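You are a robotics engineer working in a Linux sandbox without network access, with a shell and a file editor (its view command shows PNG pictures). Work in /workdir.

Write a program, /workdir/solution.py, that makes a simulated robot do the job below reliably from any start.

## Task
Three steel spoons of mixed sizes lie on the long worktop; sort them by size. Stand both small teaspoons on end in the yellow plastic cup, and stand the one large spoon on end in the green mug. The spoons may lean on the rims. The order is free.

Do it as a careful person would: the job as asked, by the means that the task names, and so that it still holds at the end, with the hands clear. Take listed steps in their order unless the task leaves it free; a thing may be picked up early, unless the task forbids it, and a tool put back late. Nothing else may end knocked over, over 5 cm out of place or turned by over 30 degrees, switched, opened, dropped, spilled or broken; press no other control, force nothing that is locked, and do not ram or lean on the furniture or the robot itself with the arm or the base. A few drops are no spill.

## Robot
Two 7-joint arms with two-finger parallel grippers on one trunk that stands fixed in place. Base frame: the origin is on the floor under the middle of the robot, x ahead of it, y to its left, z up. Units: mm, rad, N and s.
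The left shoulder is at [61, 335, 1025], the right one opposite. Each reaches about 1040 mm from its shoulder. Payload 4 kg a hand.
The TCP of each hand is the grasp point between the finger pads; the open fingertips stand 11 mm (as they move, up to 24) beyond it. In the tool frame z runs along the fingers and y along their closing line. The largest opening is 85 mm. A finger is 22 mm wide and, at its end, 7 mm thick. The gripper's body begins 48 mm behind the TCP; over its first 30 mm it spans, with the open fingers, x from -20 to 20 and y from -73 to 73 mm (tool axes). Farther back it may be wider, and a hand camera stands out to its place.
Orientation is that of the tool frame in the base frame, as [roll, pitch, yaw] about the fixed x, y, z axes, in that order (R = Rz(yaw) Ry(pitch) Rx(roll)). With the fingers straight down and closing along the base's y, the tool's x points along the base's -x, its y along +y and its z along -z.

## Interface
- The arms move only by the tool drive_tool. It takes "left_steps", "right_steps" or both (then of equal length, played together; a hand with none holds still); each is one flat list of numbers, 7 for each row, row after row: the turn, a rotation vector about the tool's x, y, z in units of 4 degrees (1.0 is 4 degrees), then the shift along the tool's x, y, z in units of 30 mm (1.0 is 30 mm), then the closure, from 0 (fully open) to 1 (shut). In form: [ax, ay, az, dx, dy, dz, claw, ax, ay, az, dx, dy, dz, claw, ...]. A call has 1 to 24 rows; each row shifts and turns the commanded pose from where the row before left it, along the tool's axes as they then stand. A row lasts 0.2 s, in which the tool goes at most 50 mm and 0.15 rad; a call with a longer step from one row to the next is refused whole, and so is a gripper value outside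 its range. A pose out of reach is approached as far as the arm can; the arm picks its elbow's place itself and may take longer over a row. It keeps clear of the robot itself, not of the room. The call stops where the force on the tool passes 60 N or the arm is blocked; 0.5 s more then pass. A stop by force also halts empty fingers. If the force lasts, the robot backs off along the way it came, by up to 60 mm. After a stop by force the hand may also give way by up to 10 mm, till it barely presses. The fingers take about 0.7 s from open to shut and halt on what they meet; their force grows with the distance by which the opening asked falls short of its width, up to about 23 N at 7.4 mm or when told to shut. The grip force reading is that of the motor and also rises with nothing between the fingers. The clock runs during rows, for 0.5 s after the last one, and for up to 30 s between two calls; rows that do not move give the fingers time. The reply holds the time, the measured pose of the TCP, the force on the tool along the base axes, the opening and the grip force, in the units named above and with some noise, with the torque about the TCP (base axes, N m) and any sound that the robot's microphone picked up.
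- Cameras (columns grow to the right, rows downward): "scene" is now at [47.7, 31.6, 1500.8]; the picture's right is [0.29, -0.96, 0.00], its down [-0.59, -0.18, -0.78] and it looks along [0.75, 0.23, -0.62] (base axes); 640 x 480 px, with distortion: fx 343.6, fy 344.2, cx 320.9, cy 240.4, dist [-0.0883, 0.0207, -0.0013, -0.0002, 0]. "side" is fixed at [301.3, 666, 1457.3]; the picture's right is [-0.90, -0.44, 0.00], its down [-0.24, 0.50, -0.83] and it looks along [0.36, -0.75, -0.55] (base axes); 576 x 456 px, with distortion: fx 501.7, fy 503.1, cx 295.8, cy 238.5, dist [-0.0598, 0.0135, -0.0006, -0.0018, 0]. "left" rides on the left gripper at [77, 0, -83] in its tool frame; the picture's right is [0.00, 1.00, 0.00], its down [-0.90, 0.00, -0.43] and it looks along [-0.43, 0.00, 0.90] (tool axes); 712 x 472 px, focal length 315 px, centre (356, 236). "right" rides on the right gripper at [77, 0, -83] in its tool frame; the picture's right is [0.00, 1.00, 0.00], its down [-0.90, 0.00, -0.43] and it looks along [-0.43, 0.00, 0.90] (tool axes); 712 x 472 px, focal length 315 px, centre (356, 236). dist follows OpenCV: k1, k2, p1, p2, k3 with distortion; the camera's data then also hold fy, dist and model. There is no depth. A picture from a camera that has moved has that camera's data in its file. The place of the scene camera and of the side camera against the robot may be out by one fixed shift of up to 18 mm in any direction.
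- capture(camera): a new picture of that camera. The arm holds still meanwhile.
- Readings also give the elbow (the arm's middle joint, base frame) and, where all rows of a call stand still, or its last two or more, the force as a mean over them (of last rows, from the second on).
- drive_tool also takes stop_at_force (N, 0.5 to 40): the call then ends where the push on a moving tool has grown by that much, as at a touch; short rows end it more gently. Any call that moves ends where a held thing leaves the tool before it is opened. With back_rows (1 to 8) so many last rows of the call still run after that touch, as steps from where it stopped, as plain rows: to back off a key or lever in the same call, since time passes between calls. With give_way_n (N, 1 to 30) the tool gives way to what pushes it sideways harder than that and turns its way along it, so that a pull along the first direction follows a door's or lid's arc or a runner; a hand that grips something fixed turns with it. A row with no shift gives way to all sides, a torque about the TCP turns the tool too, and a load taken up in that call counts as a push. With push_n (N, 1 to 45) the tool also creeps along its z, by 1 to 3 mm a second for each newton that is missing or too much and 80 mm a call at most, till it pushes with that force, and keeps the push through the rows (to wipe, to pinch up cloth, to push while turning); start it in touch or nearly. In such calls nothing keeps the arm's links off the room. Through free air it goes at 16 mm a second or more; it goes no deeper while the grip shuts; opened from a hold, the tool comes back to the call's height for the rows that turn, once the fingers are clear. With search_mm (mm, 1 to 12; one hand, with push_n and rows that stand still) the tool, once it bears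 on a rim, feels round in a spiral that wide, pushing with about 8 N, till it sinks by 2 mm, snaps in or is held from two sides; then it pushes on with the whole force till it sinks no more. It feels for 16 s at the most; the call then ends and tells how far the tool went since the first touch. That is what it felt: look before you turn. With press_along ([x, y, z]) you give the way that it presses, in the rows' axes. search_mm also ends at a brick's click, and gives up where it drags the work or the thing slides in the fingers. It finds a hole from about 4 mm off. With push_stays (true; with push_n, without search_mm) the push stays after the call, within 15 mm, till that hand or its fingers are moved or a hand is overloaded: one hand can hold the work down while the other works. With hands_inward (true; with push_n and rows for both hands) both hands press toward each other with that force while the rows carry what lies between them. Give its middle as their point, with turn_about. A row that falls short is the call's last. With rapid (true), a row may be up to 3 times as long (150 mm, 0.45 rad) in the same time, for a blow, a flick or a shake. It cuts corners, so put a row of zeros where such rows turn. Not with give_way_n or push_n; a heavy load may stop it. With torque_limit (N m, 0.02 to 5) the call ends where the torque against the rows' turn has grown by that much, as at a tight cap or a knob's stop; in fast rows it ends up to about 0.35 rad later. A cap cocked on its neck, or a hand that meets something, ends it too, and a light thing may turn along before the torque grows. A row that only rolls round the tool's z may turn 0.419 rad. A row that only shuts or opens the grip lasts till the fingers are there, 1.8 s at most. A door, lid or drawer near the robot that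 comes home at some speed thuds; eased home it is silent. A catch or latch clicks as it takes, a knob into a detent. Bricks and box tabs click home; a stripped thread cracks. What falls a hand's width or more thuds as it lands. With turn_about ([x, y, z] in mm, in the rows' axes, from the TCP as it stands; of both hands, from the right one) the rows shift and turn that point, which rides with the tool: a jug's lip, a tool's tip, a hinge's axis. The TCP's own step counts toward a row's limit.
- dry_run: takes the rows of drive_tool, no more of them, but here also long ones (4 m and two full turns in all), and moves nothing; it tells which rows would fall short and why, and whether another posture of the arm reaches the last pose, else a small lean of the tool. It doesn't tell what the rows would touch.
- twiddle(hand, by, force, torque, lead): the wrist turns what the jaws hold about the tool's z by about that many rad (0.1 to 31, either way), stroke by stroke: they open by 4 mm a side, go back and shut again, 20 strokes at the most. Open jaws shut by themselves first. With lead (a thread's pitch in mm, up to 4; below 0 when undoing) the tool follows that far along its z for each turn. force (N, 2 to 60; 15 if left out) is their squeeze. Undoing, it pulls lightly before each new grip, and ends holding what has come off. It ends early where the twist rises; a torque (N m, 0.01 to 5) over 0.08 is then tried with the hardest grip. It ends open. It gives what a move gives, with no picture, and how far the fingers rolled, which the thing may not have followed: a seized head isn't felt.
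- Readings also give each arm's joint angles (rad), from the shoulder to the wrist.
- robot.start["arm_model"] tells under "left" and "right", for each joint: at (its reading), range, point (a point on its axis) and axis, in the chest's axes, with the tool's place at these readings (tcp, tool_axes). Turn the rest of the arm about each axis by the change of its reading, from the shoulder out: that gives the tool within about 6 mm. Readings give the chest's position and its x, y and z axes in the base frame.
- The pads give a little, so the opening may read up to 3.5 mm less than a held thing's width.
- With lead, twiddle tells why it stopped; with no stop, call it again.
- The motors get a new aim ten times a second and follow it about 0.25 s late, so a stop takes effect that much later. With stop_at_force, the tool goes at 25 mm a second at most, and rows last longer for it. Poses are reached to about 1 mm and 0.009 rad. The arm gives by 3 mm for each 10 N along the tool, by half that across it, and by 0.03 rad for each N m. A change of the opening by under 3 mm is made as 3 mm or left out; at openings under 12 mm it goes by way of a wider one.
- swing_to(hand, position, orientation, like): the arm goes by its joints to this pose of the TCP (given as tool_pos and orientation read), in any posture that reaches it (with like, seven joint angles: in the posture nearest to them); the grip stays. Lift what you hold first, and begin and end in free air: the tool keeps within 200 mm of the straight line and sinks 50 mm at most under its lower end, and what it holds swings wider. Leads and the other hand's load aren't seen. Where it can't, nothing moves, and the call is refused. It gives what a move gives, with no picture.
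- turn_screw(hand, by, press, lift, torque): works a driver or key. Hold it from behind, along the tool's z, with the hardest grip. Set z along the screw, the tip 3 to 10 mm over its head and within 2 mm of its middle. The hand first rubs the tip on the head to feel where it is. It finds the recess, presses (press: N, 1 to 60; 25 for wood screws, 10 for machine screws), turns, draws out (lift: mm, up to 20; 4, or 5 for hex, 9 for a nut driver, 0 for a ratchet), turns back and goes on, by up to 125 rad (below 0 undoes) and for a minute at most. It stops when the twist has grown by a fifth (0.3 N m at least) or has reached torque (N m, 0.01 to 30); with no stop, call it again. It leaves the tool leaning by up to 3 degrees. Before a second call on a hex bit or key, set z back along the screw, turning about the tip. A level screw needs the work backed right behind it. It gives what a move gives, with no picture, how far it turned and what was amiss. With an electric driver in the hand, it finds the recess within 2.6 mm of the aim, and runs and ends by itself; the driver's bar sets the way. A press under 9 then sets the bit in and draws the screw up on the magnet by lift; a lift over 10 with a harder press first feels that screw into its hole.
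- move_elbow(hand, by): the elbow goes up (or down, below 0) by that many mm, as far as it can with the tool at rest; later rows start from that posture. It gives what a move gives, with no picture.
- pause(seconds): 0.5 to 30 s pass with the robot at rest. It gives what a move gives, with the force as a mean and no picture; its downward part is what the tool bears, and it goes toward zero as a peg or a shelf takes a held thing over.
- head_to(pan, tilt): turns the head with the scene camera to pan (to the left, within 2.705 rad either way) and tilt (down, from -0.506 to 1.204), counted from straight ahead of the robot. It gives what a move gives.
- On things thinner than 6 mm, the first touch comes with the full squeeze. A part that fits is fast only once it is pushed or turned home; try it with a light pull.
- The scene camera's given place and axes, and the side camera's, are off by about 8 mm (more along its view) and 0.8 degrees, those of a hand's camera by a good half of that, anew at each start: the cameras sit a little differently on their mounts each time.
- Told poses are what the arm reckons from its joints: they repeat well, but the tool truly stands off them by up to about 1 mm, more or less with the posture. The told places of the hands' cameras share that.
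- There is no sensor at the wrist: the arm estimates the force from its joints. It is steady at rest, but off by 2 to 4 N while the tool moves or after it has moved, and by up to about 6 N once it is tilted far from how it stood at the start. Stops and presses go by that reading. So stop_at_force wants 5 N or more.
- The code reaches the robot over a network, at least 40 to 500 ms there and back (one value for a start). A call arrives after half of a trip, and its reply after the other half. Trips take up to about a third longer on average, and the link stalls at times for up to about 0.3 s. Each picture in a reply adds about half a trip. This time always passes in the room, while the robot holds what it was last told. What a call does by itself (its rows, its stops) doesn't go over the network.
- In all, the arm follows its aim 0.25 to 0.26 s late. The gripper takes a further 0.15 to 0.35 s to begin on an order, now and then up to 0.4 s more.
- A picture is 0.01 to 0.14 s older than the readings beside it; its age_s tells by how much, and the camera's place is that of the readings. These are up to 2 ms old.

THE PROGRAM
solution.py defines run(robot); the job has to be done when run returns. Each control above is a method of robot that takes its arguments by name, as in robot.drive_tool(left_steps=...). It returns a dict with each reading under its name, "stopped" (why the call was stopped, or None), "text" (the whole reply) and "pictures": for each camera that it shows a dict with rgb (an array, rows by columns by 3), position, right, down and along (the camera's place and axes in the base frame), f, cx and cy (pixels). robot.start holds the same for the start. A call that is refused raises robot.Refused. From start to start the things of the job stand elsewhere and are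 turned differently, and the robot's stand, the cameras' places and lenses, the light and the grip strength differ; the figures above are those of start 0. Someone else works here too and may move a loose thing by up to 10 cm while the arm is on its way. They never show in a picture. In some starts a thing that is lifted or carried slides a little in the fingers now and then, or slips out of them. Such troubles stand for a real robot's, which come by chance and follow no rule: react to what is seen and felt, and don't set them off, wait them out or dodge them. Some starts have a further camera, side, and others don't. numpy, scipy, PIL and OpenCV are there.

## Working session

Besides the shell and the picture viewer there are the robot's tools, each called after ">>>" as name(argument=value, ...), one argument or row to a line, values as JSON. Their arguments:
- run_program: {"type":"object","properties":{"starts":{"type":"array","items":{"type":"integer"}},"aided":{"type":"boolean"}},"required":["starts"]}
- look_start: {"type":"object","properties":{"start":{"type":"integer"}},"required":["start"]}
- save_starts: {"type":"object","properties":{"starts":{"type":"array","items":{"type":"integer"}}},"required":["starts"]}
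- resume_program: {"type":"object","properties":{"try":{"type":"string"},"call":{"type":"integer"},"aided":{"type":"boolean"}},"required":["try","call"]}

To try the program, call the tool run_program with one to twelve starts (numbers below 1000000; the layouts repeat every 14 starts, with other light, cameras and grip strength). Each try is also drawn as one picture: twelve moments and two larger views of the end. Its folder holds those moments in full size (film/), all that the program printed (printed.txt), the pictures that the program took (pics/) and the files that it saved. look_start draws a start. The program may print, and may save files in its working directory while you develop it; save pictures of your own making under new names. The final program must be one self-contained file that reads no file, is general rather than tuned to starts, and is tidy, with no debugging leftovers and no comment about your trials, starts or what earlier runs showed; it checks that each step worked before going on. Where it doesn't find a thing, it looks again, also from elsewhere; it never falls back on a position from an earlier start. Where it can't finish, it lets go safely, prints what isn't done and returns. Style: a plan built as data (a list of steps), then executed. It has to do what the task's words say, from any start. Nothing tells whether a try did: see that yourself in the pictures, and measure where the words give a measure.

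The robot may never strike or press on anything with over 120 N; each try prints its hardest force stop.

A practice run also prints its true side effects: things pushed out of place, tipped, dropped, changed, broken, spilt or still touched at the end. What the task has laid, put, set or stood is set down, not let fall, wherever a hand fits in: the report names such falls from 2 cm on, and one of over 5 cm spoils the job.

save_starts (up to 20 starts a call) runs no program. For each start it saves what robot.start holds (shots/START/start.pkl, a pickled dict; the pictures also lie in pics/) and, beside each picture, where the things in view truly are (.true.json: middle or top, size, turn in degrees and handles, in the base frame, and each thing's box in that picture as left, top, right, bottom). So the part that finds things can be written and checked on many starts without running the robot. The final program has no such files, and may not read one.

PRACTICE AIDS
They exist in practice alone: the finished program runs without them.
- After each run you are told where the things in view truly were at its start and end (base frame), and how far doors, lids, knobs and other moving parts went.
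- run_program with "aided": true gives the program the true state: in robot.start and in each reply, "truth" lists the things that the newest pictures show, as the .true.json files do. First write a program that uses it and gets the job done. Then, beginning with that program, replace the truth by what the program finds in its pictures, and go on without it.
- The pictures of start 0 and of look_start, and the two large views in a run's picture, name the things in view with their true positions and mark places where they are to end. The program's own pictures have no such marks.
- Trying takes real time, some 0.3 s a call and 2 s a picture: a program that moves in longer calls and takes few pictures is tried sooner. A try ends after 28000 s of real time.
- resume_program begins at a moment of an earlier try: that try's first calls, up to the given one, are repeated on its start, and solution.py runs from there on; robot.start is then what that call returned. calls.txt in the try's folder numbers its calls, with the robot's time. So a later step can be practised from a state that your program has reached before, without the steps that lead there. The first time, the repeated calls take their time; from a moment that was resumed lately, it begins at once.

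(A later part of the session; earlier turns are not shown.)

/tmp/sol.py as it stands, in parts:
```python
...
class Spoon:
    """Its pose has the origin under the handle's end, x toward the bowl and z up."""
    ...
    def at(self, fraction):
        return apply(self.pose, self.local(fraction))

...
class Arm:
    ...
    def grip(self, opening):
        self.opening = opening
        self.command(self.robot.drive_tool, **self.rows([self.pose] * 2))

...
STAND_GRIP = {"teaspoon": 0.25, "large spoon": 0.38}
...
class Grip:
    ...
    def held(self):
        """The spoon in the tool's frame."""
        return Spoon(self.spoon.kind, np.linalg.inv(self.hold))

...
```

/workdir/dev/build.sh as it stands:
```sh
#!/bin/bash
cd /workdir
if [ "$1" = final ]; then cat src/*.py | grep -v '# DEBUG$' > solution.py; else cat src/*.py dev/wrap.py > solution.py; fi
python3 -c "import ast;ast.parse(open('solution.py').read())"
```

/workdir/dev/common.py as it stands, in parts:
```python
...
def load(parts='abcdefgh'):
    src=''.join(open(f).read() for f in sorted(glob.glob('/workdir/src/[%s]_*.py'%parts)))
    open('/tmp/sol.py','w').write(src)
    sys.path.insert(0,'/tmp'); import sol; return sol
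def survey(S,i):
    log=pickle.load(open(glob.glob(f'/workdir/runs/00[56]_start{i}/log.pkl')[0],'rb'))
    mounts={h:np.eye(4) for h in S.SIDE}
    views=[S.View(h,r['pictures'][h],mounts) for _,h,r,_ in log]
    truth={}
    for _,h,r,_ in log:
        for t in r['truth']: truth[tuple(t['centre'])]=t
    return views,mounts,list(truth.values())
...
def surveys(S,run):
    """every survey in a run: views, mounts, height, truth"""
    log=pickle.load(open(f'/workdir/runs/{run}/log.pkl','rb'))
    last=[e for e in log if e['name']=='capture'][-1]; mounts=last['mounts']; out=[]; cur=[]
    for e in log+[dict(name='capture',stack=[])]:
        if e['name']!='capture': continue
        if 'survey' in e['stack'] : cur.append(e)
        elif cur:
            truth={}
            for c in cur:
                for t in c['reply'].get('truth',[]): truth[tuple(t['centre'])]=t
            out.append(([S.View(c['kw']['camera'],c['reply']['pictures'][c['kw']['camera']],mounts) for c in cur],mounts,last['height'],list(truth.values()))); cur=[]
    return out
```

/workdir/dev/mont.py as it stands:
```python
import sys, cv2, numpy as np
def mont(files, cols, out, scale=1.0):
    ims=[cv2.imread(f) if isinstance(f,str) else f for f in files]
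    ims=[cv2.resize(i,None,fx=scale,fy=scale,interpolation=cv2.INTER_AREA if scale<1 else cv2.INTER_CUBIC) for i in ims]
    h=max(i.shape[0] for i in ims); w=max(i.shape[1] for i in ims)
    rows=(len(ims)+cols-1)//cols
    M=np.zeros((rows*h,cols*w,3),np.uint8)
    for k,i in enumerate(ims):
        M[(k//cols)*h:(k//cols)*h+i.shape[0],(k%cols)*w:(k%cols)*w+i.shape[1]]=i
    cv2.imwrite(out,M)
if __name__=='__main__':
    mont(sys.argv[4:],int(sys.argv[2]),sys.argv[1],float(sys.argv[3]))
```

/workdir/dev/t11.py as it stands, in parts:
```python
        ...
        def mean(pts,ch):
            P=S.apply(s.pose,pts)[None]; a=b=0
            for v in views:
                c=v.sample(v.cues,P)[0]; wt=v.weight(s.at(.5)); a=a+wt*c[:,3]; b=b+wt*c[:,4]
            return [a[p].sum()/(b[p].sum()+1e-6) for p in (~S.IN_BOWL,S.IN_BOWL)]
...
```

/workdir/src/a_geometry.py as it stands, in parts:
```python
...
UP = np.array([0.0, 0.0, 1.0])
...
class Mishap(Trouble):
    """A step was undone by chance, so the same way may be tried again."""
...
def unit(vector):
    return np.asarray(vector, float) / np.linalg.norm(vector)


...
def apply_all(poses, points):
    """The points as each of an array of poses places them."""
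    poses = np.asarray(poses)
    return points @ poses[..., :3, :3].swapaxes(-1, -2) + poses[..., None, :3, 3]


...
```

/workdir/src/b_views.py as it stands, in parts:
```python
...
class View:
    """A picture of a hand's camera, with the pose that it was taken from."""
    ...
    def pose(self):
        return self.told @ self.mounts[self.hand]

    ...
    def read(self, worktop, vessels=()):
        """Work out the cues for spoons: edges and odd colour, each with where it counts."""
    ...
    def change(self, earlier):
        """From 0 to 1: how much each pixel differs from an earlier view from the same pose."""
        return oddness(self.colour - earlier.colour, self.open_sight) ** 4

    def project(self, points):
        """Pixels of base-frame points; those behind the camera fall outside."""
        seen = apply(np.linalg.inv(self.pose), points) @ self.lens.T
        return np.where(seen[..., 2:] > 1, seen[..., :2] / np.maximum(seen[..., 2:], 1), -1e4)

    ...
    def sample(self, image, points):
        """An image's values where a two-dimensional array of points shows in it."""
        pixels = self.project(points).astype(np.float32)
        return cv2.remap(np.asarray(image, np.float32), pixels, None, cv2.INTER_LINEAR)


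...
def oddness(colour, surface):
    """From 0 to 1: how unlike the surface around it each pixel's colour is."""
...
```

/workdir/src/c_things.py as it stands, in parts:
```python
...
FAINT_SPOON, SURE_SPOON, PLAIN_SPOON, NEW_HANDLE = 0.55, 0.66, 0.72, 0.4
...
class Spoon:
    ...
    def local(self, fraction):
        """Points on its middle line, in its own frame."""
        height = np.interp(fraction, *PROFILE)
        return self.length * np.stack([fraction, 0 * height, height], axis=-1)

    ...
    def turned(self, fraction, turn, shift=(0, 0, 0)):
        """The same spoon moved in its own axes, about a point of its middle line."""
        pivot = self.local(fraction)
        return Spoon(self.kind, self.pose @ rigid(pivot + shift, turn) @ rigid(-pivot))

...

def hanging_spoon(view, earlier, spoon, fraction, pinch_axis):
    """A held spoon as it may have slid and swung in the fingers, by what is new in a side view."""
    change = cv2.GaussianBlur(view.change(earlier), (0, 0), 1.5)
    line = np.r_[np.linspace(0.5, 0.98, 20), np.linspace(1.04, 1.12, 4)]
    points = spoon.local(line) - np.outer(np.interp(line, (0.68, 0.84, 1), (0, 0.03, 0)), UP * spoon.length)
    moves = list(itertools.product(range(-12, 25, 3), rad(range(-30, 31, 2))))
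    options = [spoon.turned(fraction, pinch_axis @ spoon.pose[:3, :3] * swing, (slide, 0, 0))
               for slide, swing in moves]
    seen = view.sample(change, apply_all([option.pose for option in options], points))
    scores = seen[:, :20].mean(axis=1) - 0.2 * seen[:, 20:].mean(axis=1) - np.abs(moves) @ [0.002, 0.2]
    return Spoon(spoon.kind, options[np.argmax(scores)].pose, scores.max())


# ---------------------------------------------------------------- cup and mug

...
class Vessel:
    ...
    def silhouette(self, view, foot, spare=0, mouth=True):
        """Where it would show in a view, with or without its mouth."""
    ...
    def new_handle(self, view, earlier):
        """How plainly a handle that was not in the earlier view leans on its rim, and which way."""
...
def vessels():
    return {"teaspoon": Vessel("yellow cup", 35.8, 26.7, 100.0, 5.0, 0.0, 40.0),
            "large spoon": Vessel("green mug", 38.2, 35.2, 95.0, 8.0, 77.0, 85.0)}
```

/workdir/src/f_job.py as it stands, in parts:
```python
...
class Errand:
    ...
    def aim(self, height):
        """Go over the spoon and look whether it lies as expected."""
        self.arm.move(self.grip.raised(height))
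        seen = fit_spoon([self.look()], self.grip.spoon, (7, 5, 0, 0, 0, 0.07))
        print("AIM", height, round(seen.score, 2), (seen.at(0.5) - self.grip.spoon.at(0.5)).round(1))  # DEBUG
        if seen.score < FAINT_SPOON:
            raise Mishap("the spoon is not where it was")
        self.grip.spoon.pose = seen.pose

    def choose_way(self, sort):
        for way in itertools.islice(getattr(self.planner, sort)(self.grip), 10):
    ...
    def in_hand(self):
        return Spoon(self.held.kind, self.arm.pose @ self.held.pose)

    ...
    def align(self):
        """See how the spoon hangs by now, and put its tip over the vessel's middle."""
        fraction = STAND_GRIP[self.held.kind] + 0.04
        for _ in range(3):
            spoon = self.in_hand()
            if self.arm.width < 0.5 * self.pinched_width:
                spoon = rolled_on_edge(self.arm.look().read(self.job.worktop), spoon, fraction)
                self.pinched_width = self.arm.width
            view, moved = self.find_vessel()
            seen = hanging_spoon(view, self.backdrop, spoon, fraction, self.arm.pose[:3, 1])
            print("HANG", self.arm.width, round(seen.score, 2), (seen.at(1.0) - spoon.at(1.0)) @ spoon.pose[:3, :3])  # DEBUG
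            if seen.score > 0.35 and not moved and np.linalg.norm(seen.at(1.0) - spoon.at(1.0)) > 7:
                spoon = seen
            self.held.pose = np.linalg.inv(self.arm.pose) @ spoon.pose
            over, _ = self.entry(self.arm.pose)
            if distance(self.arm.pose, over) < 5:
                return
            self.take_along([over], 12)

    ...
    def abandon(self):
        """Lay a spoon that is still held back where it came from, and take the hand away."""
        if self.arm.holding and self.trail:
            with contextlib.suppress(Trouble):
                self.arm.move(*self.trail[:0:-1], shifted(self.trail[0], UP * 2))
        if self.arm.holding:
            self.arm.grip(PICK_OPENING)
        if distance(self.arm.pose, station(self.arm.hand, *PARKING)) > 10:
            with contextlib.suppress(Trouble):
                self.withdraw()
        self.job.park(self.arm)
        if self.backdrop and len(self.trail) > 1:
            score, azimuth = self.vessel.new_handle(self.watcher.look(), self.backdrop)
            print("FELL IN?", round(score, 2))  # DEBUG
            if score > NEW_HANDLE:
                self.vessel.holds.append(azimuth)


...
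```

>>> run_program(
  starts=[0,2],
  aided=true,
)

```text
start 0: the program ran to its end; ended at 370 s after 159 calls; force stops 0; side effects: none; picture: runs/009_start0/film.png
truly, at the start (base frame, mm): teaspoon middle [731.0, 241.0, 797.0], turned -124.0 degrees; plastic cup middle [834.0, 88.0, 840.0], turned -143.0 degrees; spoon middle [720.0, 20.0, 799.0], turned -90.0 degrees; mug middle [949.0, -107.0, 837.0], turned -82.0 degrees; teaspoon middle [650.0, -63.0, 797.0], turned -99.0 degrees
truly, at the end (base frame, mm): teaspoon middle [851.0, 88.0, 860.0], turned 177.0 degrees; plastic cup middle [834.0, 88.0, 840.0], turned -143.0 degrees; spoon middle [971.0, -80.0, 873.0], turned -161.0 degrees; mug middle [948.0, -107.0, 837.0], turned -82.0 degrees; teaspoon middle [858.0, 79.0, 863.0], turned 167.0 degrees
truly, parts that move: filter cupboard door turns from 0 (shut) to 88 (open) degrees: 0 at the start, 0 to 0 on the way, 0 at the end; top drawer slides from 0 (shut) to 400 (open) mm: 0 at the start, 0 to 0 on the way, 0 at the end; kitchen scale tare button slides from 0 (shut) to 2 (open) mm: -0 at the start, -0 to -0 on the way, -0 at the end; middle drawer slides from 0 (shut) to 400 (open) mm: 0 at the start, 0 to 0 on the way, 0 at the end
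 yellow cup 1 [0. 1. 0.] 0.93 1.0
CONFIRM 0.76 350.0
PLAN large spoon right [720.  20. 804.] False [-18.   0.]
AIM 70 1.2 [-1.5 -1.4  0. ]
WAY shifts 10 0.0 [ 723. -176.  826.]
AIM 18 1.25 [ 0.6 -0.6  0. ]
PINCH 6.8
AIM 70 0.97 [-0.1  1.1  0. ]
PLAN large spoon right [ 718. -160.  804.] True [20. -0.]
AIM 70 1.08 [ 0.8 -0.7  0. ]
WAY deliveries 22 16.0 [912. -43. 924.]
AIM 18 1.22 [ 0.2 -0.5  0. ]
PINCH 8.7
HOLD 0.93
LOCATE green mug 1 [ 2.2 -4.2  0. ] 0.64 0.99
LOCATE green mug 1 [ 2.8 -4.8  0. ] 0.97 0.97
HANG 8.7 0.71 [24. -0.  0.]
LOCATE green mug 1 [ 2.8 -4.8  0. ] 0.97 0.97
HANG 8.7 0.66 [-12.   0.  -0.]
LOCATE green mug 1 [ 2.1 -4.1  0. ] 0.97 0.98
HANG 8.7 0.7 [-12.  -0.   0.]
LOWER 0.2 8.7
LOCATE green mug 1 [ 2.8 -3.8  0. ] 0.96 0.97
LOCATE green mug 1 [ 2.4 -4.2  0. ] 0.97 0.98
CONFIRM 0.86 25.0
LOCATE yellow cup 10 [0. 0. 0.] 0.95 1.0
LOCATE green mug 10 [0. 0. 0.] 0.94 1.0
SURVEY []
Done: 2 of 2 teaspoon(s) in the yellow cup.
Done: 1 of 1 large spoon(s) in the green mug.

start 2: the program ran to its end; ended at 616 s after 250 calls; force stops 0; side effects: none; picture: runs/009_start2/film.png
truly, at the start (base frame, mm): teaspoon middle [786.0, 224.0, 797.0], turned -81.0 degrees; plastic cup middle [944.0, 14.0, 840.0], turned 75.0 degrees; spoon middle [770.0, 20.0, 799.0], turned -90.0 degrees; mug middle [811.0, -202.0, 837.0], turned -139.0 degrees; teaspoon middle [690.0, -75.0, 797.0], turned 94.0 degrees
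truly, at the end (base frame, mm): teaspoon middle [961.0, 9.0, 859.0], turned 164.0 degrees; plastic cup middle [944.0, 14.0, 840.0], turned 75.0 degrees; spoon middle [848.0, -205.0, 873.0], turned 143.0 degrees; mug middle [811.0, -202.0, 837.0], turned -139.0 degrees; teaspoon middle [964.0, 22.0, 861.0], turned -165.0 degrees
truly, parts that move: top drawer slides from 0 (shut) to 400 (open) mm: 0 at the start, 0 to 0 on the way, 0 at the end; middle drawer slides from 0 (shut) to 400 (open) mm: 0 at the start, 0 to 0 on the way, 0 at the end; filter cupboard door turns from 0 (shut) to 88 (open) degrees: 0 at the start, 0 to 0 on the way, 0 at the end; dial turns from 0 (shut) to 355 (open) degrees: 0 at the start, 0 to 0 on the way, 0 at the end
  0. ]
PINCH 8.8
HOLD 0.74
Trying again with a large spoon: the spoon slipped out.
FELL IN? 0.13
LOCATE yellow cup 10 [-1.  0.  0.] 0.9 1.0
LOCATE green mug 10 [0. 0. 0.] 0.92 1.0
SURVEY [('lar', 854, 81, 0.81)]
PLAN large spoon right [854.  81. 803.] False [-45.   0.]
AIM 70 0.93 [ 1.1 -0.1  0. ]
WAY shifts 7 0.0 [738.  -7. 824.]
AIM 18 0.55 [-5.3 -4.8  0. ]
PINCH 6.4
AIM 70 0.87 [-0.1 -3.6  0. ]
PLAN large spoon left [735.  17. 803.] True [20. -0.]
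AIM 70 1.14 [-0.8  2.   0. ]
WAY deliveries 27 -34.0 [ 869. -137.  924.]
AIM 18 1.14 [0.1 0.  0. ]
PINCH 8.8
HOLD 0.86
LOCATE green mug 1 [0.3 2.7 0. ] 0.94 0.97
LOCATE green mug 1 [-0.4  2.6  0. ] 0.96 0.97
HANG 8.8 0.66 [-0.1 -0.   3.8]
LOWER 0.9 8.8
LOCATE green mug 1 [-0.7  3.3  0. ] 0.95 0.97
LOCATE green mug 1 [0. 3. 0.] 0.94 0.97
CONFIRM 0.93 320.0
LOCATE yellow cup 10 [0. 0. 0.] 0.9 1.0
LOCATE green mug 10 [-0.7 -0.7  0. ] 0.92 1.0
SURVEY []
Done: 2 of 2 teaspoon(s) in the yellow cup.
Done: 1 of 1 large spoon(s) in the green mug.
```

```bash
cd /workdir && grep -v '^ *$' runs/009_start0/printed.txt; echo ------; grep -v '^ *$' runs/009_start2/printed.txt
```

```text
LOCATE yellow cup 10 None 0.98 False
LOCATE green mug 10 None 0.95 False
SURVEY [('lar', 720, 20, 1.02), ('tea', 731, 242, 1.0), ('tea', 650, -62, 0.83)]
PLAN teaspoon left [650. -62. 800.] True [20. -0.]
AIM 70 1.23 [-0.4  0.1  0. ]
WAY deliveries 23 -18.0 [862.  40. 913.]
AIM 18 1.13 [0. 0. 0.]
PINCH 8.0
HOLD 1.1
LOCATE yellow cup 1 [0. 1. 0.] 0.84 1.0
LOCATE yellow cup 1 [0. 1. 0.] 0.93 1.0
HANG 8.0 0.67 [24. -0. -0.]
LOCATE yellow cup 1 [0. 1. 0.] 0.94 1.0
HANG 8.0 0.52 [24.1  0.  -6.9]
LOCATE yellow cup 1 [0. 1. 0.] 0.94 1.0
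HANG 8.0 0.24 [-12.2  -0.    3.5]
LOWER 1.1 8.0
LOCATE yellow cup 1 [0. 1. 0.] 0.9 1.0
LOCATE yellow cup 1 [0. 1. 0.] 0.94 1.0
CONFIRM 0.67 285.0
PLAN teaspoon left [731. 242. 800.] False [ 0. -0.]
AIM 70 0.99 [0.1 0.1 0. ]
WAY shifts 4 0.0 [729. 212. 824.]
AIM 18 0.89 [-0.3  0.2  0. ]
PINCH 6.1
AIM 70 1.05 [-0.7 -0.4  0. ]
PLAN teaspoon left [730. 222. 800.] True [20. -0.]
AIM 70 1.32 [ 0.6 -0.1  0. ]
WAY deliveries 23 -18.0 [843. 184. 937.]
AIM 18 1.3 [-0.9  0.2  0. ]
PINCH 8.0
HOLD 1.15
LOCATE yellow cup 1 [0.  1.2 0. ] 0.94 1.0
LOCATE yellow cup 1 [0. 1. 0.] 0.94 1.0
HANG 8.0 0.58 [-3.2  0.   3.5]
LOWER 0.4 8.0
LOCATE yellow cup 1 [0.1 0.9 0. ] 0.81 1.0
LOCATE yellow cup 1 [0. 1. 0.] 0.93 1.0
CONFIRM 0.76 350.0
PLAN large spoon right [720.  20. 804.] False [-18.   0.]
AIM 70 1.2 [-1.5 -1.4  0. ]
WAY shifts 10 0.0 [ 723. -176.  826.]
AIM 18 1.25 [ 0.6 -0.6  0. ]
PINCH 6.8
AIM 70 0.97 [-0.1  1.1  0. ]
PLAN large spoon right [ 718. -160.  804.] True [20. -0.]
AIM 70 1.08 [ 0.8 -0.7  0. ]
WAY deliveries 22 16.0 [912. -43. 924.]
AIM 18 1.22 [ 0.2 -0.5  0. ]
PINCH 8.7
HOLD 0.93
LOCATE green mug 1 [ 2.2 -4.2  0. ] 0.64 0.99
LOCATE green mug 1 [ 2.8 -4.8  0. ] 0.97 0.97
HANG 8.7 0.71 [24. -0.  0.]
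LOCATE green mug 1 [ 2.8 -4.8  0. ] 0.97 0.97
HANG 8.7 0.66 [-12.   0.  -0.]
LOCATE green mug 1 [ 2.1 -4.1  0. ] 0.97 0.98
HANG 8.7 0.7 [-12.  -0.   0.]
LOWER 0.2 8.7
LOCATE green mug 1 [ 2.8 -3.8  0. ] 0.96 0.97
LOCATE green mug 1 [ 2.4 -4.2  0. ] 0.97 0.98
CONFIRM 0.86 25.0
LOCATE yellow cup 10 [0. 0. 0.] 0.95 1.0
LOCATE green mug 10 [0. 0. 0.] 0.94 1.0
SURVEY []
Done: 2 of 2 teaspoon(s) in the yellow cup.
Done: 1 of 1 large spoon(s) in the green mug.
------
LOCATE yellow cup 10 None 0.98 False
LOCATE green mug 10 None 0.93 False
SURVEY [('lar', 768, 18, 0.88), ('tea', 785, 222, 0.86), ('tea', 689, -75, 0.84)]
PLAN teaspoon left [785. 222. 800.] True [20. -0.]
AIM 70 1.15 [-0.3  1.4  0. ]
WAY deliveries 25 -20.0 [897. -54. 937.]
AIM 18 1.17 [0.3 0.1 0. ]
PINCH 8.0
HOLD 1.15
Trying again with a teaspoon: the spoon slipped out.
FELL IN? 0.57
LOCATE yellow cup 10 [0. 0. 0.] 0.98 1.0
LOCATE green mug 10 [0.7 0.3 0. ] 0.92 1.0
SURVEY [('lar', 768, 18, 0.87), ('tea', 689, -75, 0.82), ('tea', 825, 192, 0.8)]
PLAN teaspoon right [689. -75. 800.] True [20. -0.]
AIM 70 1.05 [ 0.6 -2.9  0. ]
WAY deliveries 24 22.0 [882.  39. 937.]
AIM 18 1.09 [-0.5  0.8  0. ]
PINCH 8.0
HOLD 0.78
LOCATE yellow cup 1 [-2. -1.  0.] 0.71 0.99
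LOCATE yellow cup 1 [-1.4 -2.6  0. ] 0.98 0.98
HANG 8.0 0.7 [23.8  0.   3.5]
LOCATE yellow cup 1 [-0.7 -2.3  0. ] 0.98 0.98
HANG 7.6 0.59 [-12.   0.  -0.]
LOCATE yellow cup 1 [-2.1 -1.9  0. ] 0.98 0.97
HANG 7.6 0.58 [-12.   0.  -0.]
LOWER 0.6 7.6
LOCATE yellow cup 1 [-2.6 -1.3 -0. ] 0.79 0.97
LOCATE yellow cup 1 [-1.4 -1.6  0. ] 0.94 0.98
CONFIRM 0.93 20.0
PLAN teaspoon left [825. 192. 800.] False [ 0. 16.]
AIM 70 0.9 [1.2 0.6 0. ]
WAY shifts 4 0.0 [762. 200. 828.]
AIM 18 0.9 [0.2 0.8 0. ]
PINCH 6.0
AIM 70 0.96 [-0.6 -2.   0. ]
PLAN teaspoon left [765. 211. 800.] True [20. -0.]
AIM 70 1.15 [0.3 0.6 0. ]
WAY deliveries 26 -20.0 [938. 134. 913.]
AIM 18 1.19 [-0.5 -0.7  0. ]
PINCH 8.0
HOLD 1.18
LOCATE yellow cup 1 [-2.6  1.4  0. ] 0.91 0.98
LOCATE yellow cup 1 [-2.6  1.4  0. ] 0.9 0.97
HANG 7.6 0.79 [-3.2  0.   3.5]
LOWER 0.8 7.6
LOCATE yellow cup 1 [-3.   1.7  0. ] 0.83 0.97
LOCATE yellow cup 1 [-2.6  1.4  0. ] 0.84 0.98
CONFIRM 0.97 20.0
PLAN large spoon right [768.  18. 803.] False [-18.   8.]
AIM 70 0.98 [ 2.4 -1.2  0. ]
WAY shifts 3 0.0 [728.  21. 828.]
AIM 18 0.97 [-1.6 -0.2  0. ]
PINCH 6.9
AIM 70 0.97 [-1.9 -0.1  0. ]
PLAN large spoon left [729.  37. 803.] True [20. -0.]
AIM 70 1.01 [-1.1  3.5  0. ]
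WAY deliveries 26 -34.0 [ 882. -156.  924.]
AIM 18 0.94 [ 1.  -1.4  0. ]
PINCH 8.8
HOLD 0.74
Trying again with a large spoon: the spoon slipped out.
FELL IN? 0.13
LOCATE yellow cup 10 [-1.  0.  0.] 0.9 1.0
LOCATE green mug 10 [0. 0. 0.] 0.92 1.0
SURVEY [('lar', 854, 81, 0.81)]
PLAN large spoon right [854.  81. 803.] False [-45.   0.]
AIM 70 0.93 [ 1.1 -0.1  0. ]
WAY shifts 7 0.0 [738.  -7. 824.]
AIM 18 0.55 [-5.3 -4.8  0. ]
PINCH 6.4
AIM 70 0.87 [-0.1 -3.6  0. ]
PLAN large spoon left [735.  17. 803.] True [20. -0.]
AIM 70 1.14 [-0.8  2.   0. ]
WAY deliveries 27 -34.0 [ 869. -137.  924.]
AIM 18 1.14 [0.1 0.  0. ]
PINCH 8.8
HOLD 0.86
LOCATE green mug 1 [0.3 2.7 0. ] 0.94 0.97
LOCATE green mug 1 [-0.4  2.6  0. ] 0.96 0.97
HANG 8.8 0.66 [-0.1 -0.   3.8]
LOWER 0.9 8.8
LOCATE green mug 1 [-0.7  3.3  0. ] 0.95 0.97
LOCATE green mug 1 [0. 3. 0.] 0.94 0.97
CONFIRM 0.93 320.0
LOCATE yellow cup 10 [0. 0. 0.] 0.9 1.0
LOCATE green mug 10 [-0.7 -0.7  0. ] 0.92 1.0
SURVEY []
Done: 2 of 2 teaspoon(s) in the yellow cup.
Done: 1 of 1 large spoon(s) in the green mug.
```

View /workdir/runs/009_start2/film.png

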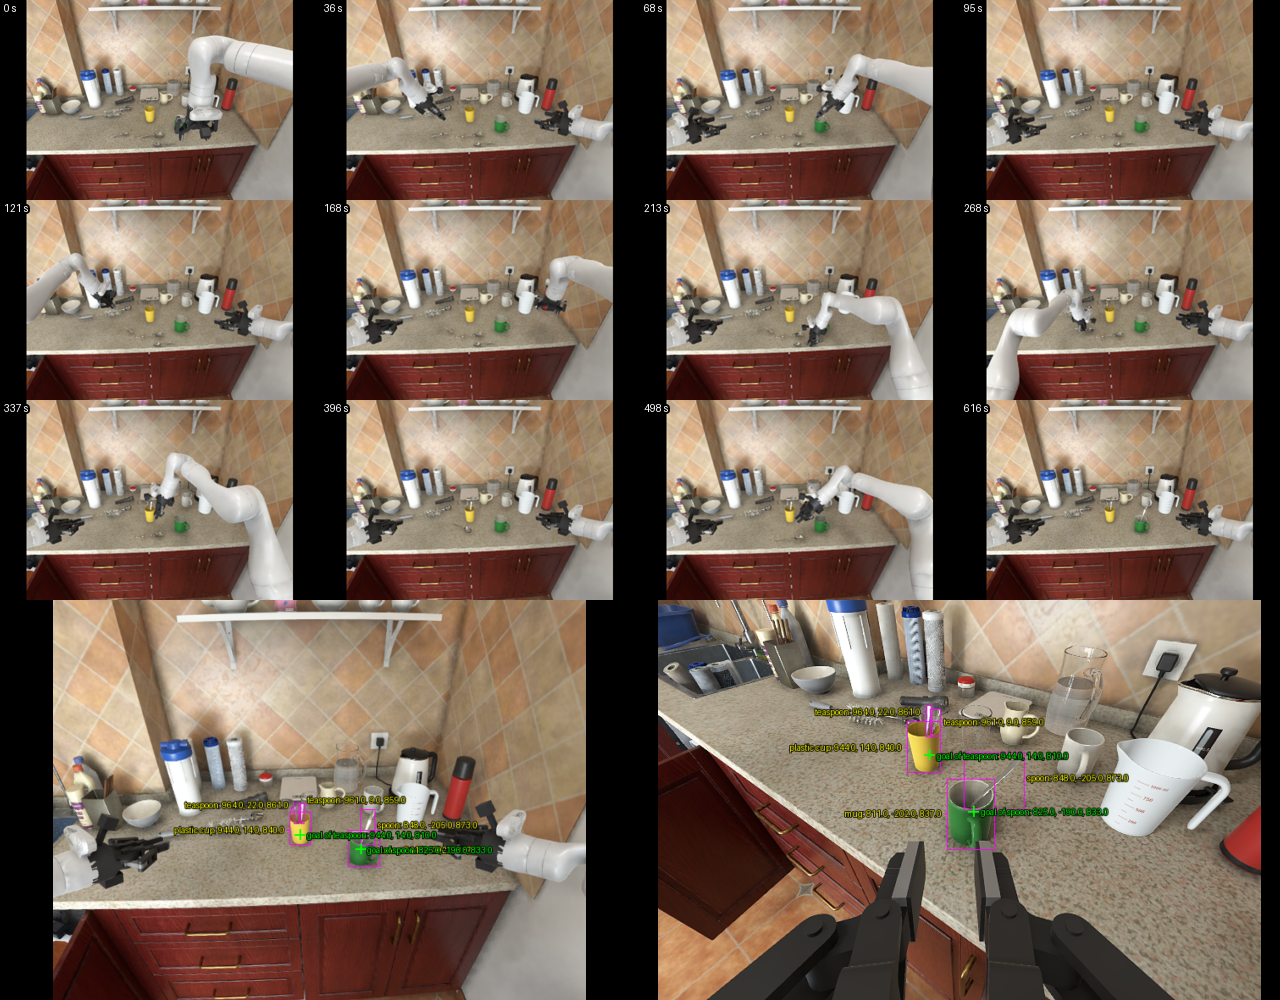

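```bash
cd /workdir && cat > dev/t16.py <<'EOF'
from common import *
S=load()
run=sys.argv[1]
log=pickle.load(open(f'/workdir/runs/{run}/log.pkl','rb'))
ims=[]
back=None
for i,e in enumerate(log):
    if e['name']!='capture': continue
    h=e['kw']['camera']
    v=S.View(h,e['reply']['pictures'][h],e['mounts'])
    if 'watch' in e['stack']: back=v; first=True; continue
    if ('align' in e['stack'] and first and h!=e['hand']) or 'confirm' in e['stack'] or 'abandon' in e['stack']:
        if 'align' in e['stack']: first=False
        if e['held'] is None: continue
        kind=e['held'][0]
        foot=e['feet'][kind]
        c=v.project(foot+S.UP*150).astype(int)
        im=v.rgb[...,::-1].copy(); ch=cv2.cvtColor(np.uint8(255*v.change(back)),cv2.COLOR_GRAY2BGR)
        k=3
        x0,y0=max(c[0]-60,0),max(c[1]-70,0)
        def crop(a): 
            a=np.pad(a,((0,200),(0,200),(0,0)))
            return cv2.resize(a[y0:y0+140,x0:x0+120],None,fx=k,fy=k,interpolation=cv2.INTER_CUBIC)
        a,b=crop(im),crop(ch)
        if 'align' in e['stack']:
            sp=S.Spoon(kind,e['poses'][e['hand']]@e['held'][1])
            for p in v.project(sp.at(np.linspace(0,1,11))): 
                for t in (a,b): cv2.circle(t,tuple(int(q) for q in (p-[x0,y0]+0.5)*k),2,(0,0,255),-1)
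        cv2.putText(a,f"{i} {e['stack'][1] if e['stack'][0]=='find_vessel' else e['stack'][0]}",(3,14),0,0.5,(0,0,255),1)
        ims.append(np.hstack([a,b]))
while len(ims)%2: ims.append(0*ims[0])
cv2.imwrite('/workdir/v/a.png',np.vstack([np.hstack(ims[k:k+2]) for k in range(0,len(ims),2)]))
EOF
cd dev && python3 t16.py 009_start0
```

```text
(no output)
```

View /workdir/v/a.png

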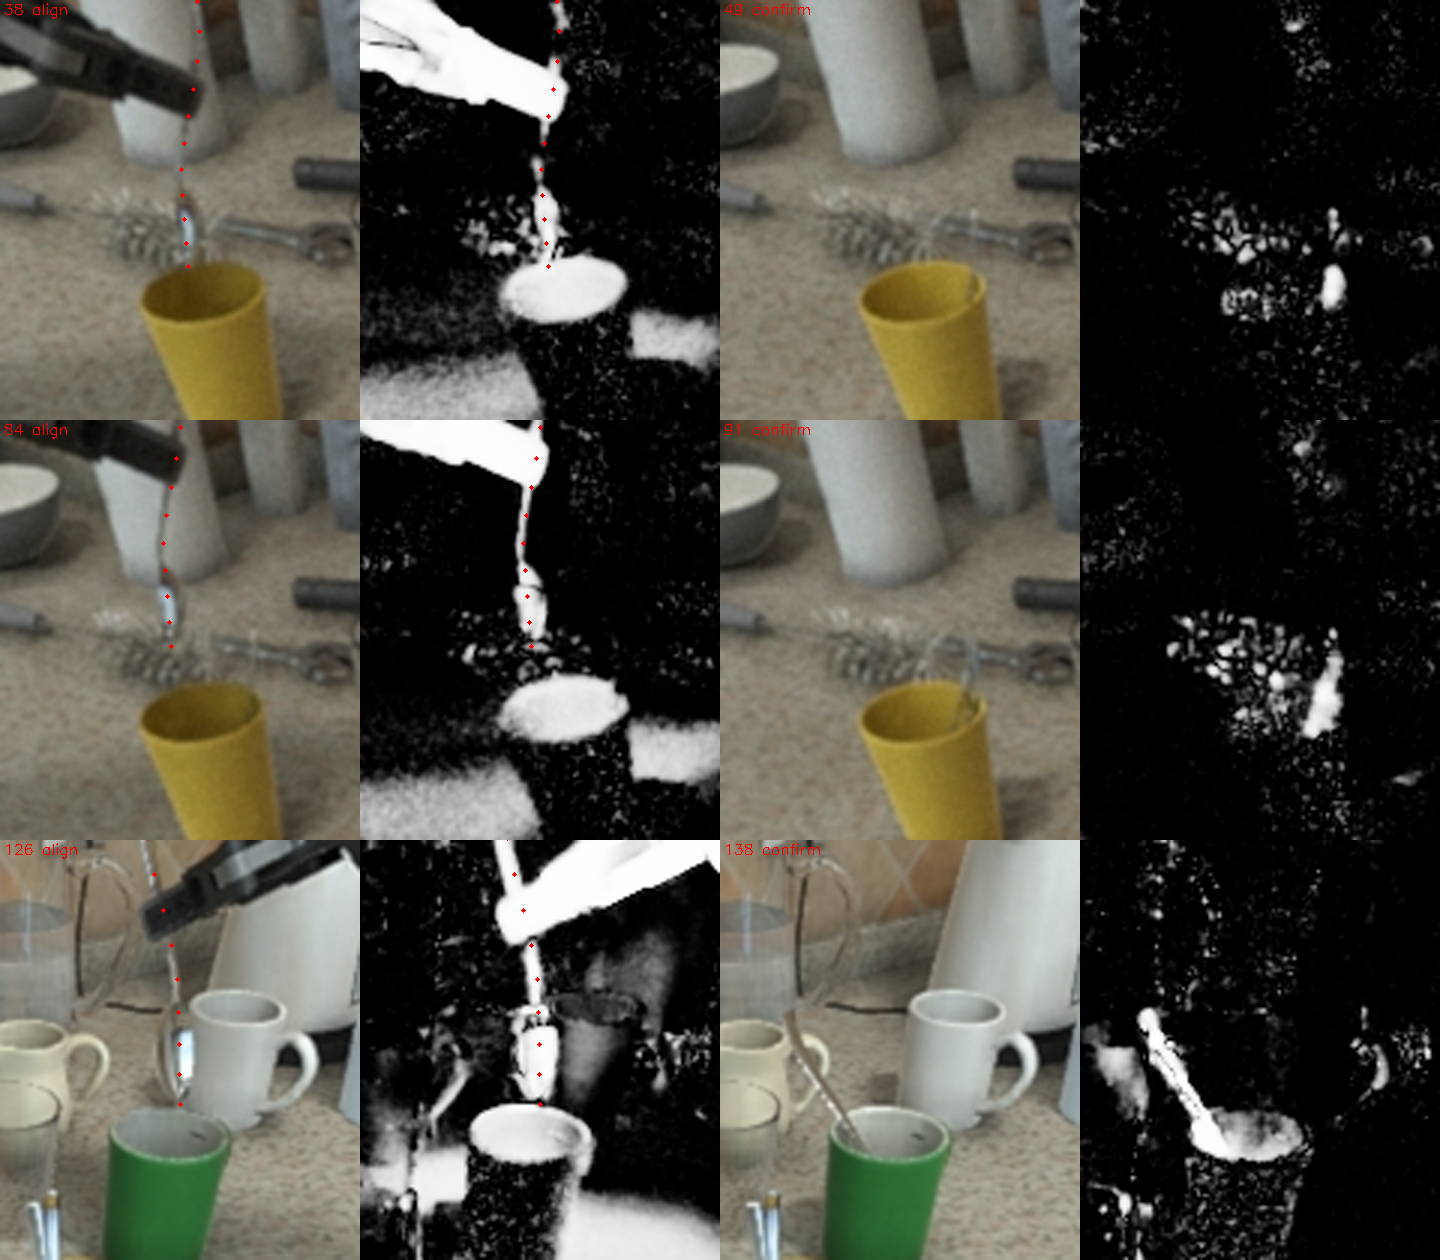

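```bash
cd /workdir/dev && python3 t16.py 009_start2
```

```text
(no output)
```

View /workdir/v/a.png

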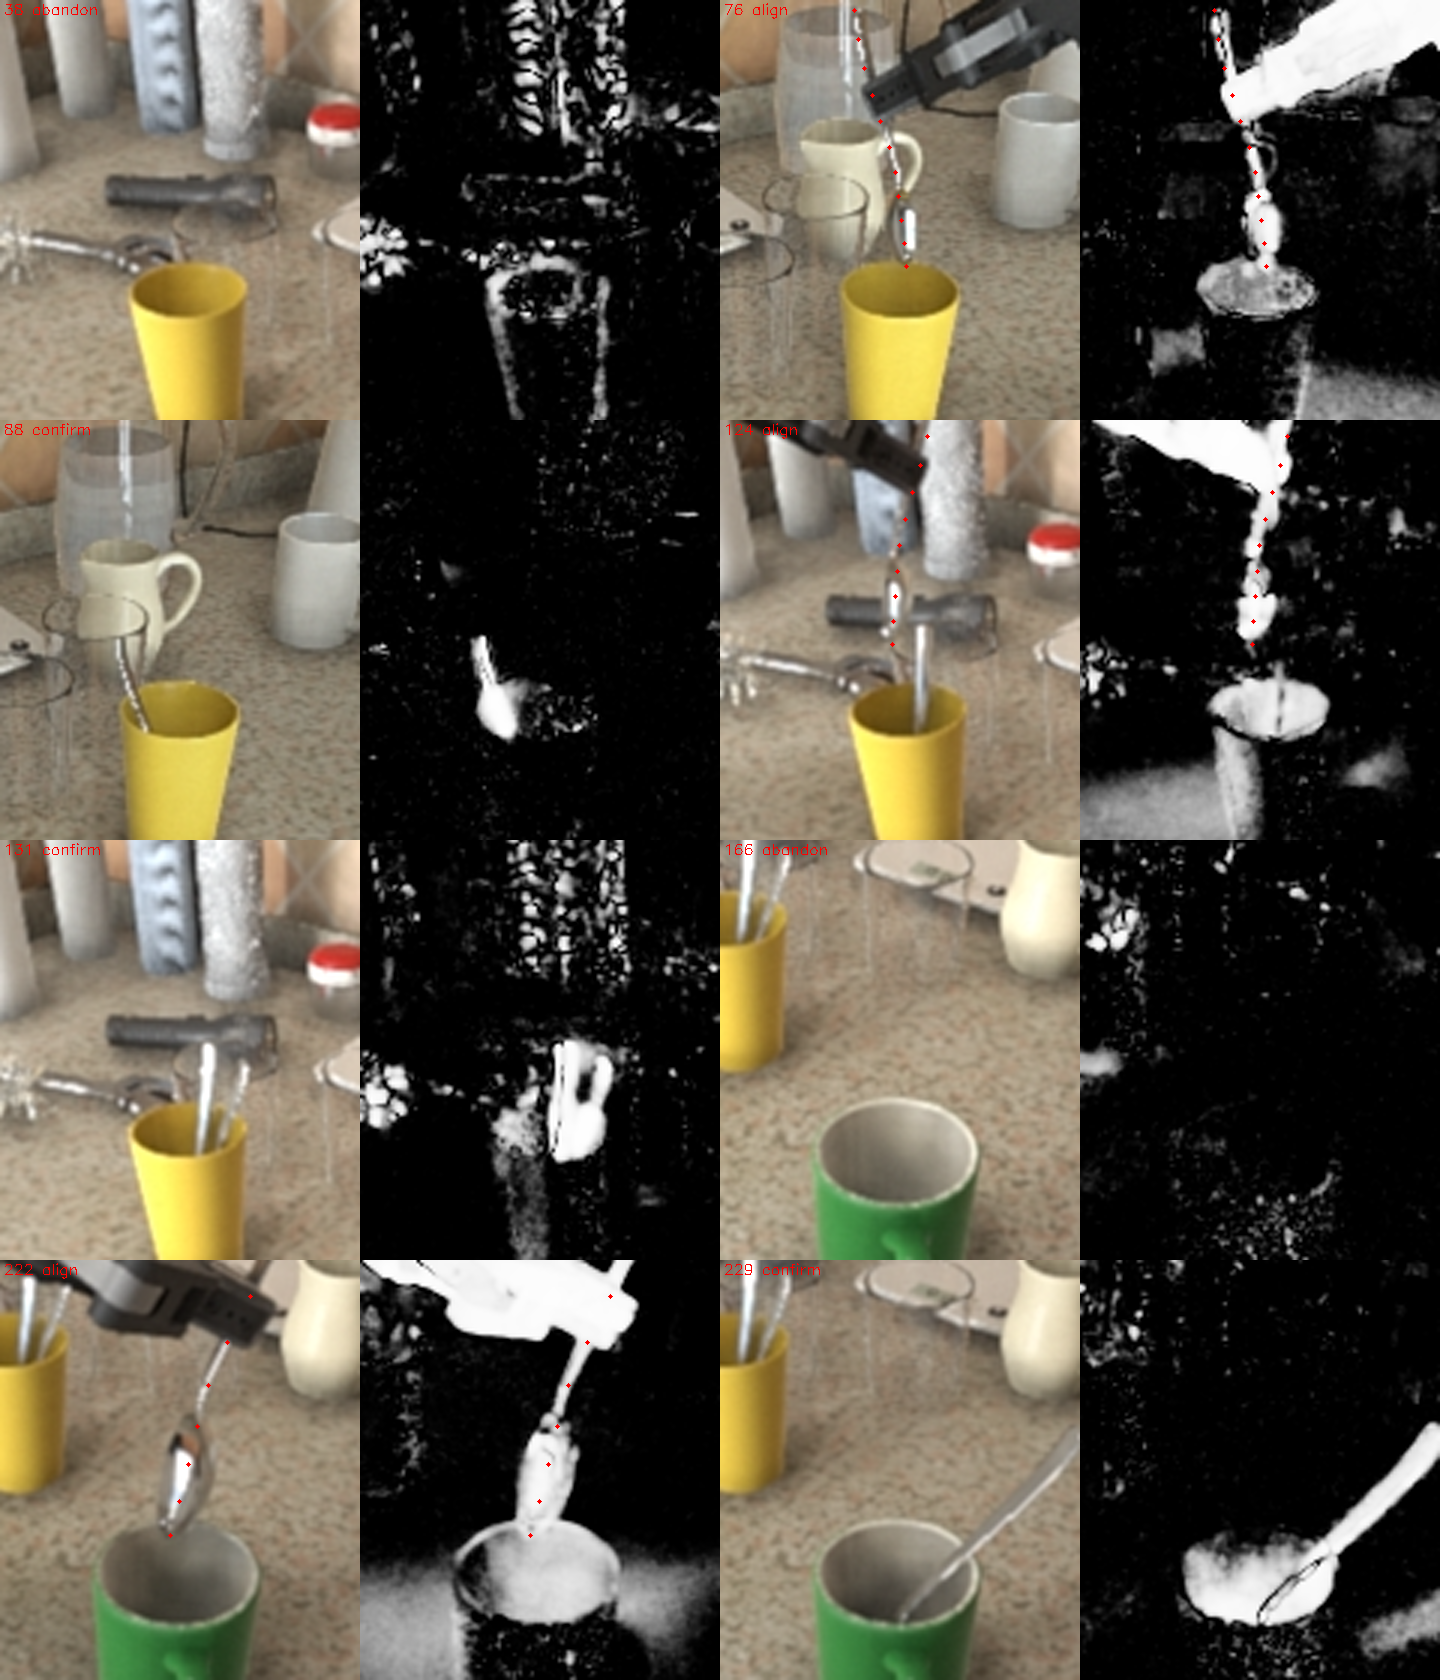

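```bash
cd /workdir && python3 - <<'EOF'
import re
p='src/b_views.py'; s=open(p).read()
s=s.replace('''        """From 0 to 1: how much each pixel differs from an earlier view from the same pose."""
        return oddness(self.colour - earlier.colour, self.open_sight) ** 4
''','''        """From 0 to 1: how much each pixel differs from an earlier view from the same pose."""
        contrast = ndimage.morphological_gradient(earlier.colour, (5, 5, 1)).mean(axis=2, keepdims=True)
        return oddness((self.colour - earlier.colour) / (0.15 + contrast), self.open_sight) ** 4
''')
open(p,'w').write(s)
p='src/c_things.py'; s=open(p).read()
a=s.index('def hanging_spoon'); b=s.index('# ---------------------------------------------------------------- cup and mug')
s=s[:a]+'''def hanging_spoon(view, change, spoon, fraction, pinch_axis):
    """A held spoon as it may have slid and swung in the fingers, by what is new in a side view."""
    line = np.r_[np.linspace(0.5, 0.98, 20), np.linspace(1.04, 1.12, 4)]
    points = spoon.local(line) - np.outer(np.interp(line, (0.68, 0.84, 1), (0, 0.03, 0)), UP * spoon.length)
    moves = np.array(list(itertools.product(range(-12, 25, 3), rad(range(-30, 31, 2)))))
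    options = [spoon.turned(fraction, pinch_axis @ spoon.pose[:3, :3] * swing, (slide, 0, 0))
               for slide, swing in moves]
    lines = apply_all([option.pose for option in options], points)
    flank = 0.14 * spoon.length * unit(np.cross(UP, spoon.at(1.0) - view.pose[:3, 3]))
    seen, left, right = (view.sample(cv2.GaussianBlur(change, (0, 0), 1.5), lines + side * flank)
                         for side in (0, 1, -1))
    scores = ((seen - np.minimum(left, right))[:, :20].mean(axis=1) - 0.2 * seen[:, 20:].mean(axis=1)
              - np.abs(moves) @ [0.002, 0.2])
    unmoved = scores[np.all(np.abs(moves) < [4, 0.04], axis=1)].max()
    print("HANG", round(scores.max(), 2), round(unmoved, 2), moves[np.argmax(scores)] * [1, 57.3])  # DEBUG
    return options[np.argmax(scores)] if scores.max() > max(0.35, unmoved + 0.12) else spoon


'''+s[b:]
open(p,'w').write(s)
p='src/f_job.py'; s=open(p).read()
a=s.index('            seen = hanging_spoon('); b=s.index('            self.held.pose = np.linalg.inv(self.arm.pose) @ spoon.pose')
s=s[:a]+'''            if not moved:
                change = view.change(self.backdrop) * ~self.vessel.silhouette(view, self.vessel.foot, 3)
                spoon = hanging_spoon(view, change, spoon, fraction, self.arm.pose[:3, 1])
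'''+s[b:]
s=s.replace('''        if seen.score < FAINT_SPOON:
            raise Mishap("the spoon is not where it was")
        self.grip.spoon.pose = seen.pose
''','''        if seen.score < FAINT_SPOON:
            raise Mishap("the spoon is not where it was")
        if seen.score > SURE_SPOON:
            self.grip.spoon.pose = seen.pose
''')
open(p,'w').write(s)
EOF
cat > dev/t17.py <<'EOF'
from common import *
S=load()
for run in sys.argv[1:]:
  log=pickle.load(open(f'/workdir/runs/{run}/log.pkl','rb'))
  backs={}
  for i,e in enumerate(log):
    if e['name']!='capture': continue
    if not set(e['stack'])&{'watch','align','confirm','abandon'}: continue
    h=e['kw']['camera']
    v=S.View(h,e['reply']['pictures'][h],e['mounts'])
    if 'watch' in e['stack']: back=v; first=True; continue
    if e['held'] is None: continue
    kind=e['held'][0]; ves=S.vessels()[kind]; ves.foot=e['feet'][kind]
    if 'align' in e['stack'] and first and h!=e['hand']:
        first=False
        sp=S.Spoon(kind,e['poses'][e['hand']]@e['held'][1])
        print(run,i,kind[:3],end=' ')
        S.hanging_spoon(v,v.change(back)*~ves.silhouette(v,ves.foot,3),sp,S.STAND_GRIP[kind]+0.04,e['poses'][e['hand']][:3,1])
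    if 'confirm' in e['stack'] or 'abandon' in e['stack']:
        other=S.vessels()['teaspoon' if kind!='teaspoon' else 'large spoon']; other.foot=e['feet']['teaspoon' if kind!='teaspoon' else 'large spoon']
        print(run,i,kind[:3],'confirm' if 'confirm' in e['stack'] else 'abandon','%.2f'%ves.new_handle(v,back)[0],'other %.2f'%other.new_handle(v,back)[0])
EOF
cd dev && python3 t17.py 009_start0 009_start2; ./build.sh
```

```text
009_start0 38 tea HANG 0.33 0.33 [0. 2.]
009_start0 49 tea confirm 0.57 other 0.04
009_start0 84 tea HANG 0.55 0.55 [-6.  2.]
009_start0 91 tea confirm 0.67 other 0.06
009_start0 126 lar HANG 0.57 0.57 [0. 0.]
009_start0 138 lar confirm 0.71 other 0.09
009_start2 38 tea abandon 0.31 other 0.09
009_start2 76 tea HANG 0.57 0.57 [0. 2.]
009_start2 88 tea confirm 0.83 other 0.07
009_start2 124 tea HANG 0.68 0.68 [-3.  2.]
009_start2 131 tea confirm 0.94 other 0.04
009_start2 166 lar abandon 0.08 other 0.56
009_start2 222 lar HANG 0.75 0.72 [-12.   2.]
009_start2 229 lar confirm 0.91 other 0.15
```

```bash
cd /workdir && python3 - <<'EOF'
p='src/f_job.py'; s=open(p).read()
s=s.replace('''        """Lay a spoon that is still held back where it came from, and take the hand away."""
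''','''        """Lay a spoon that is still held back where it came from, and take the hand away."""
        fell_by_vessel = (self.trail and not self.arm.holding
                          and np.hypot(*(self.in_hand().at(1.0) - self.vessel.foot)[:2]) < 60)
''')
s=s.replace('''        if self.backdrop and len(self.trail) > 1:
''','''        if self.backdrop and fell_by_vessel:
''')
open(p,'w').write(s)
EOF
dev/build.sh
```

```text
(no output)
```

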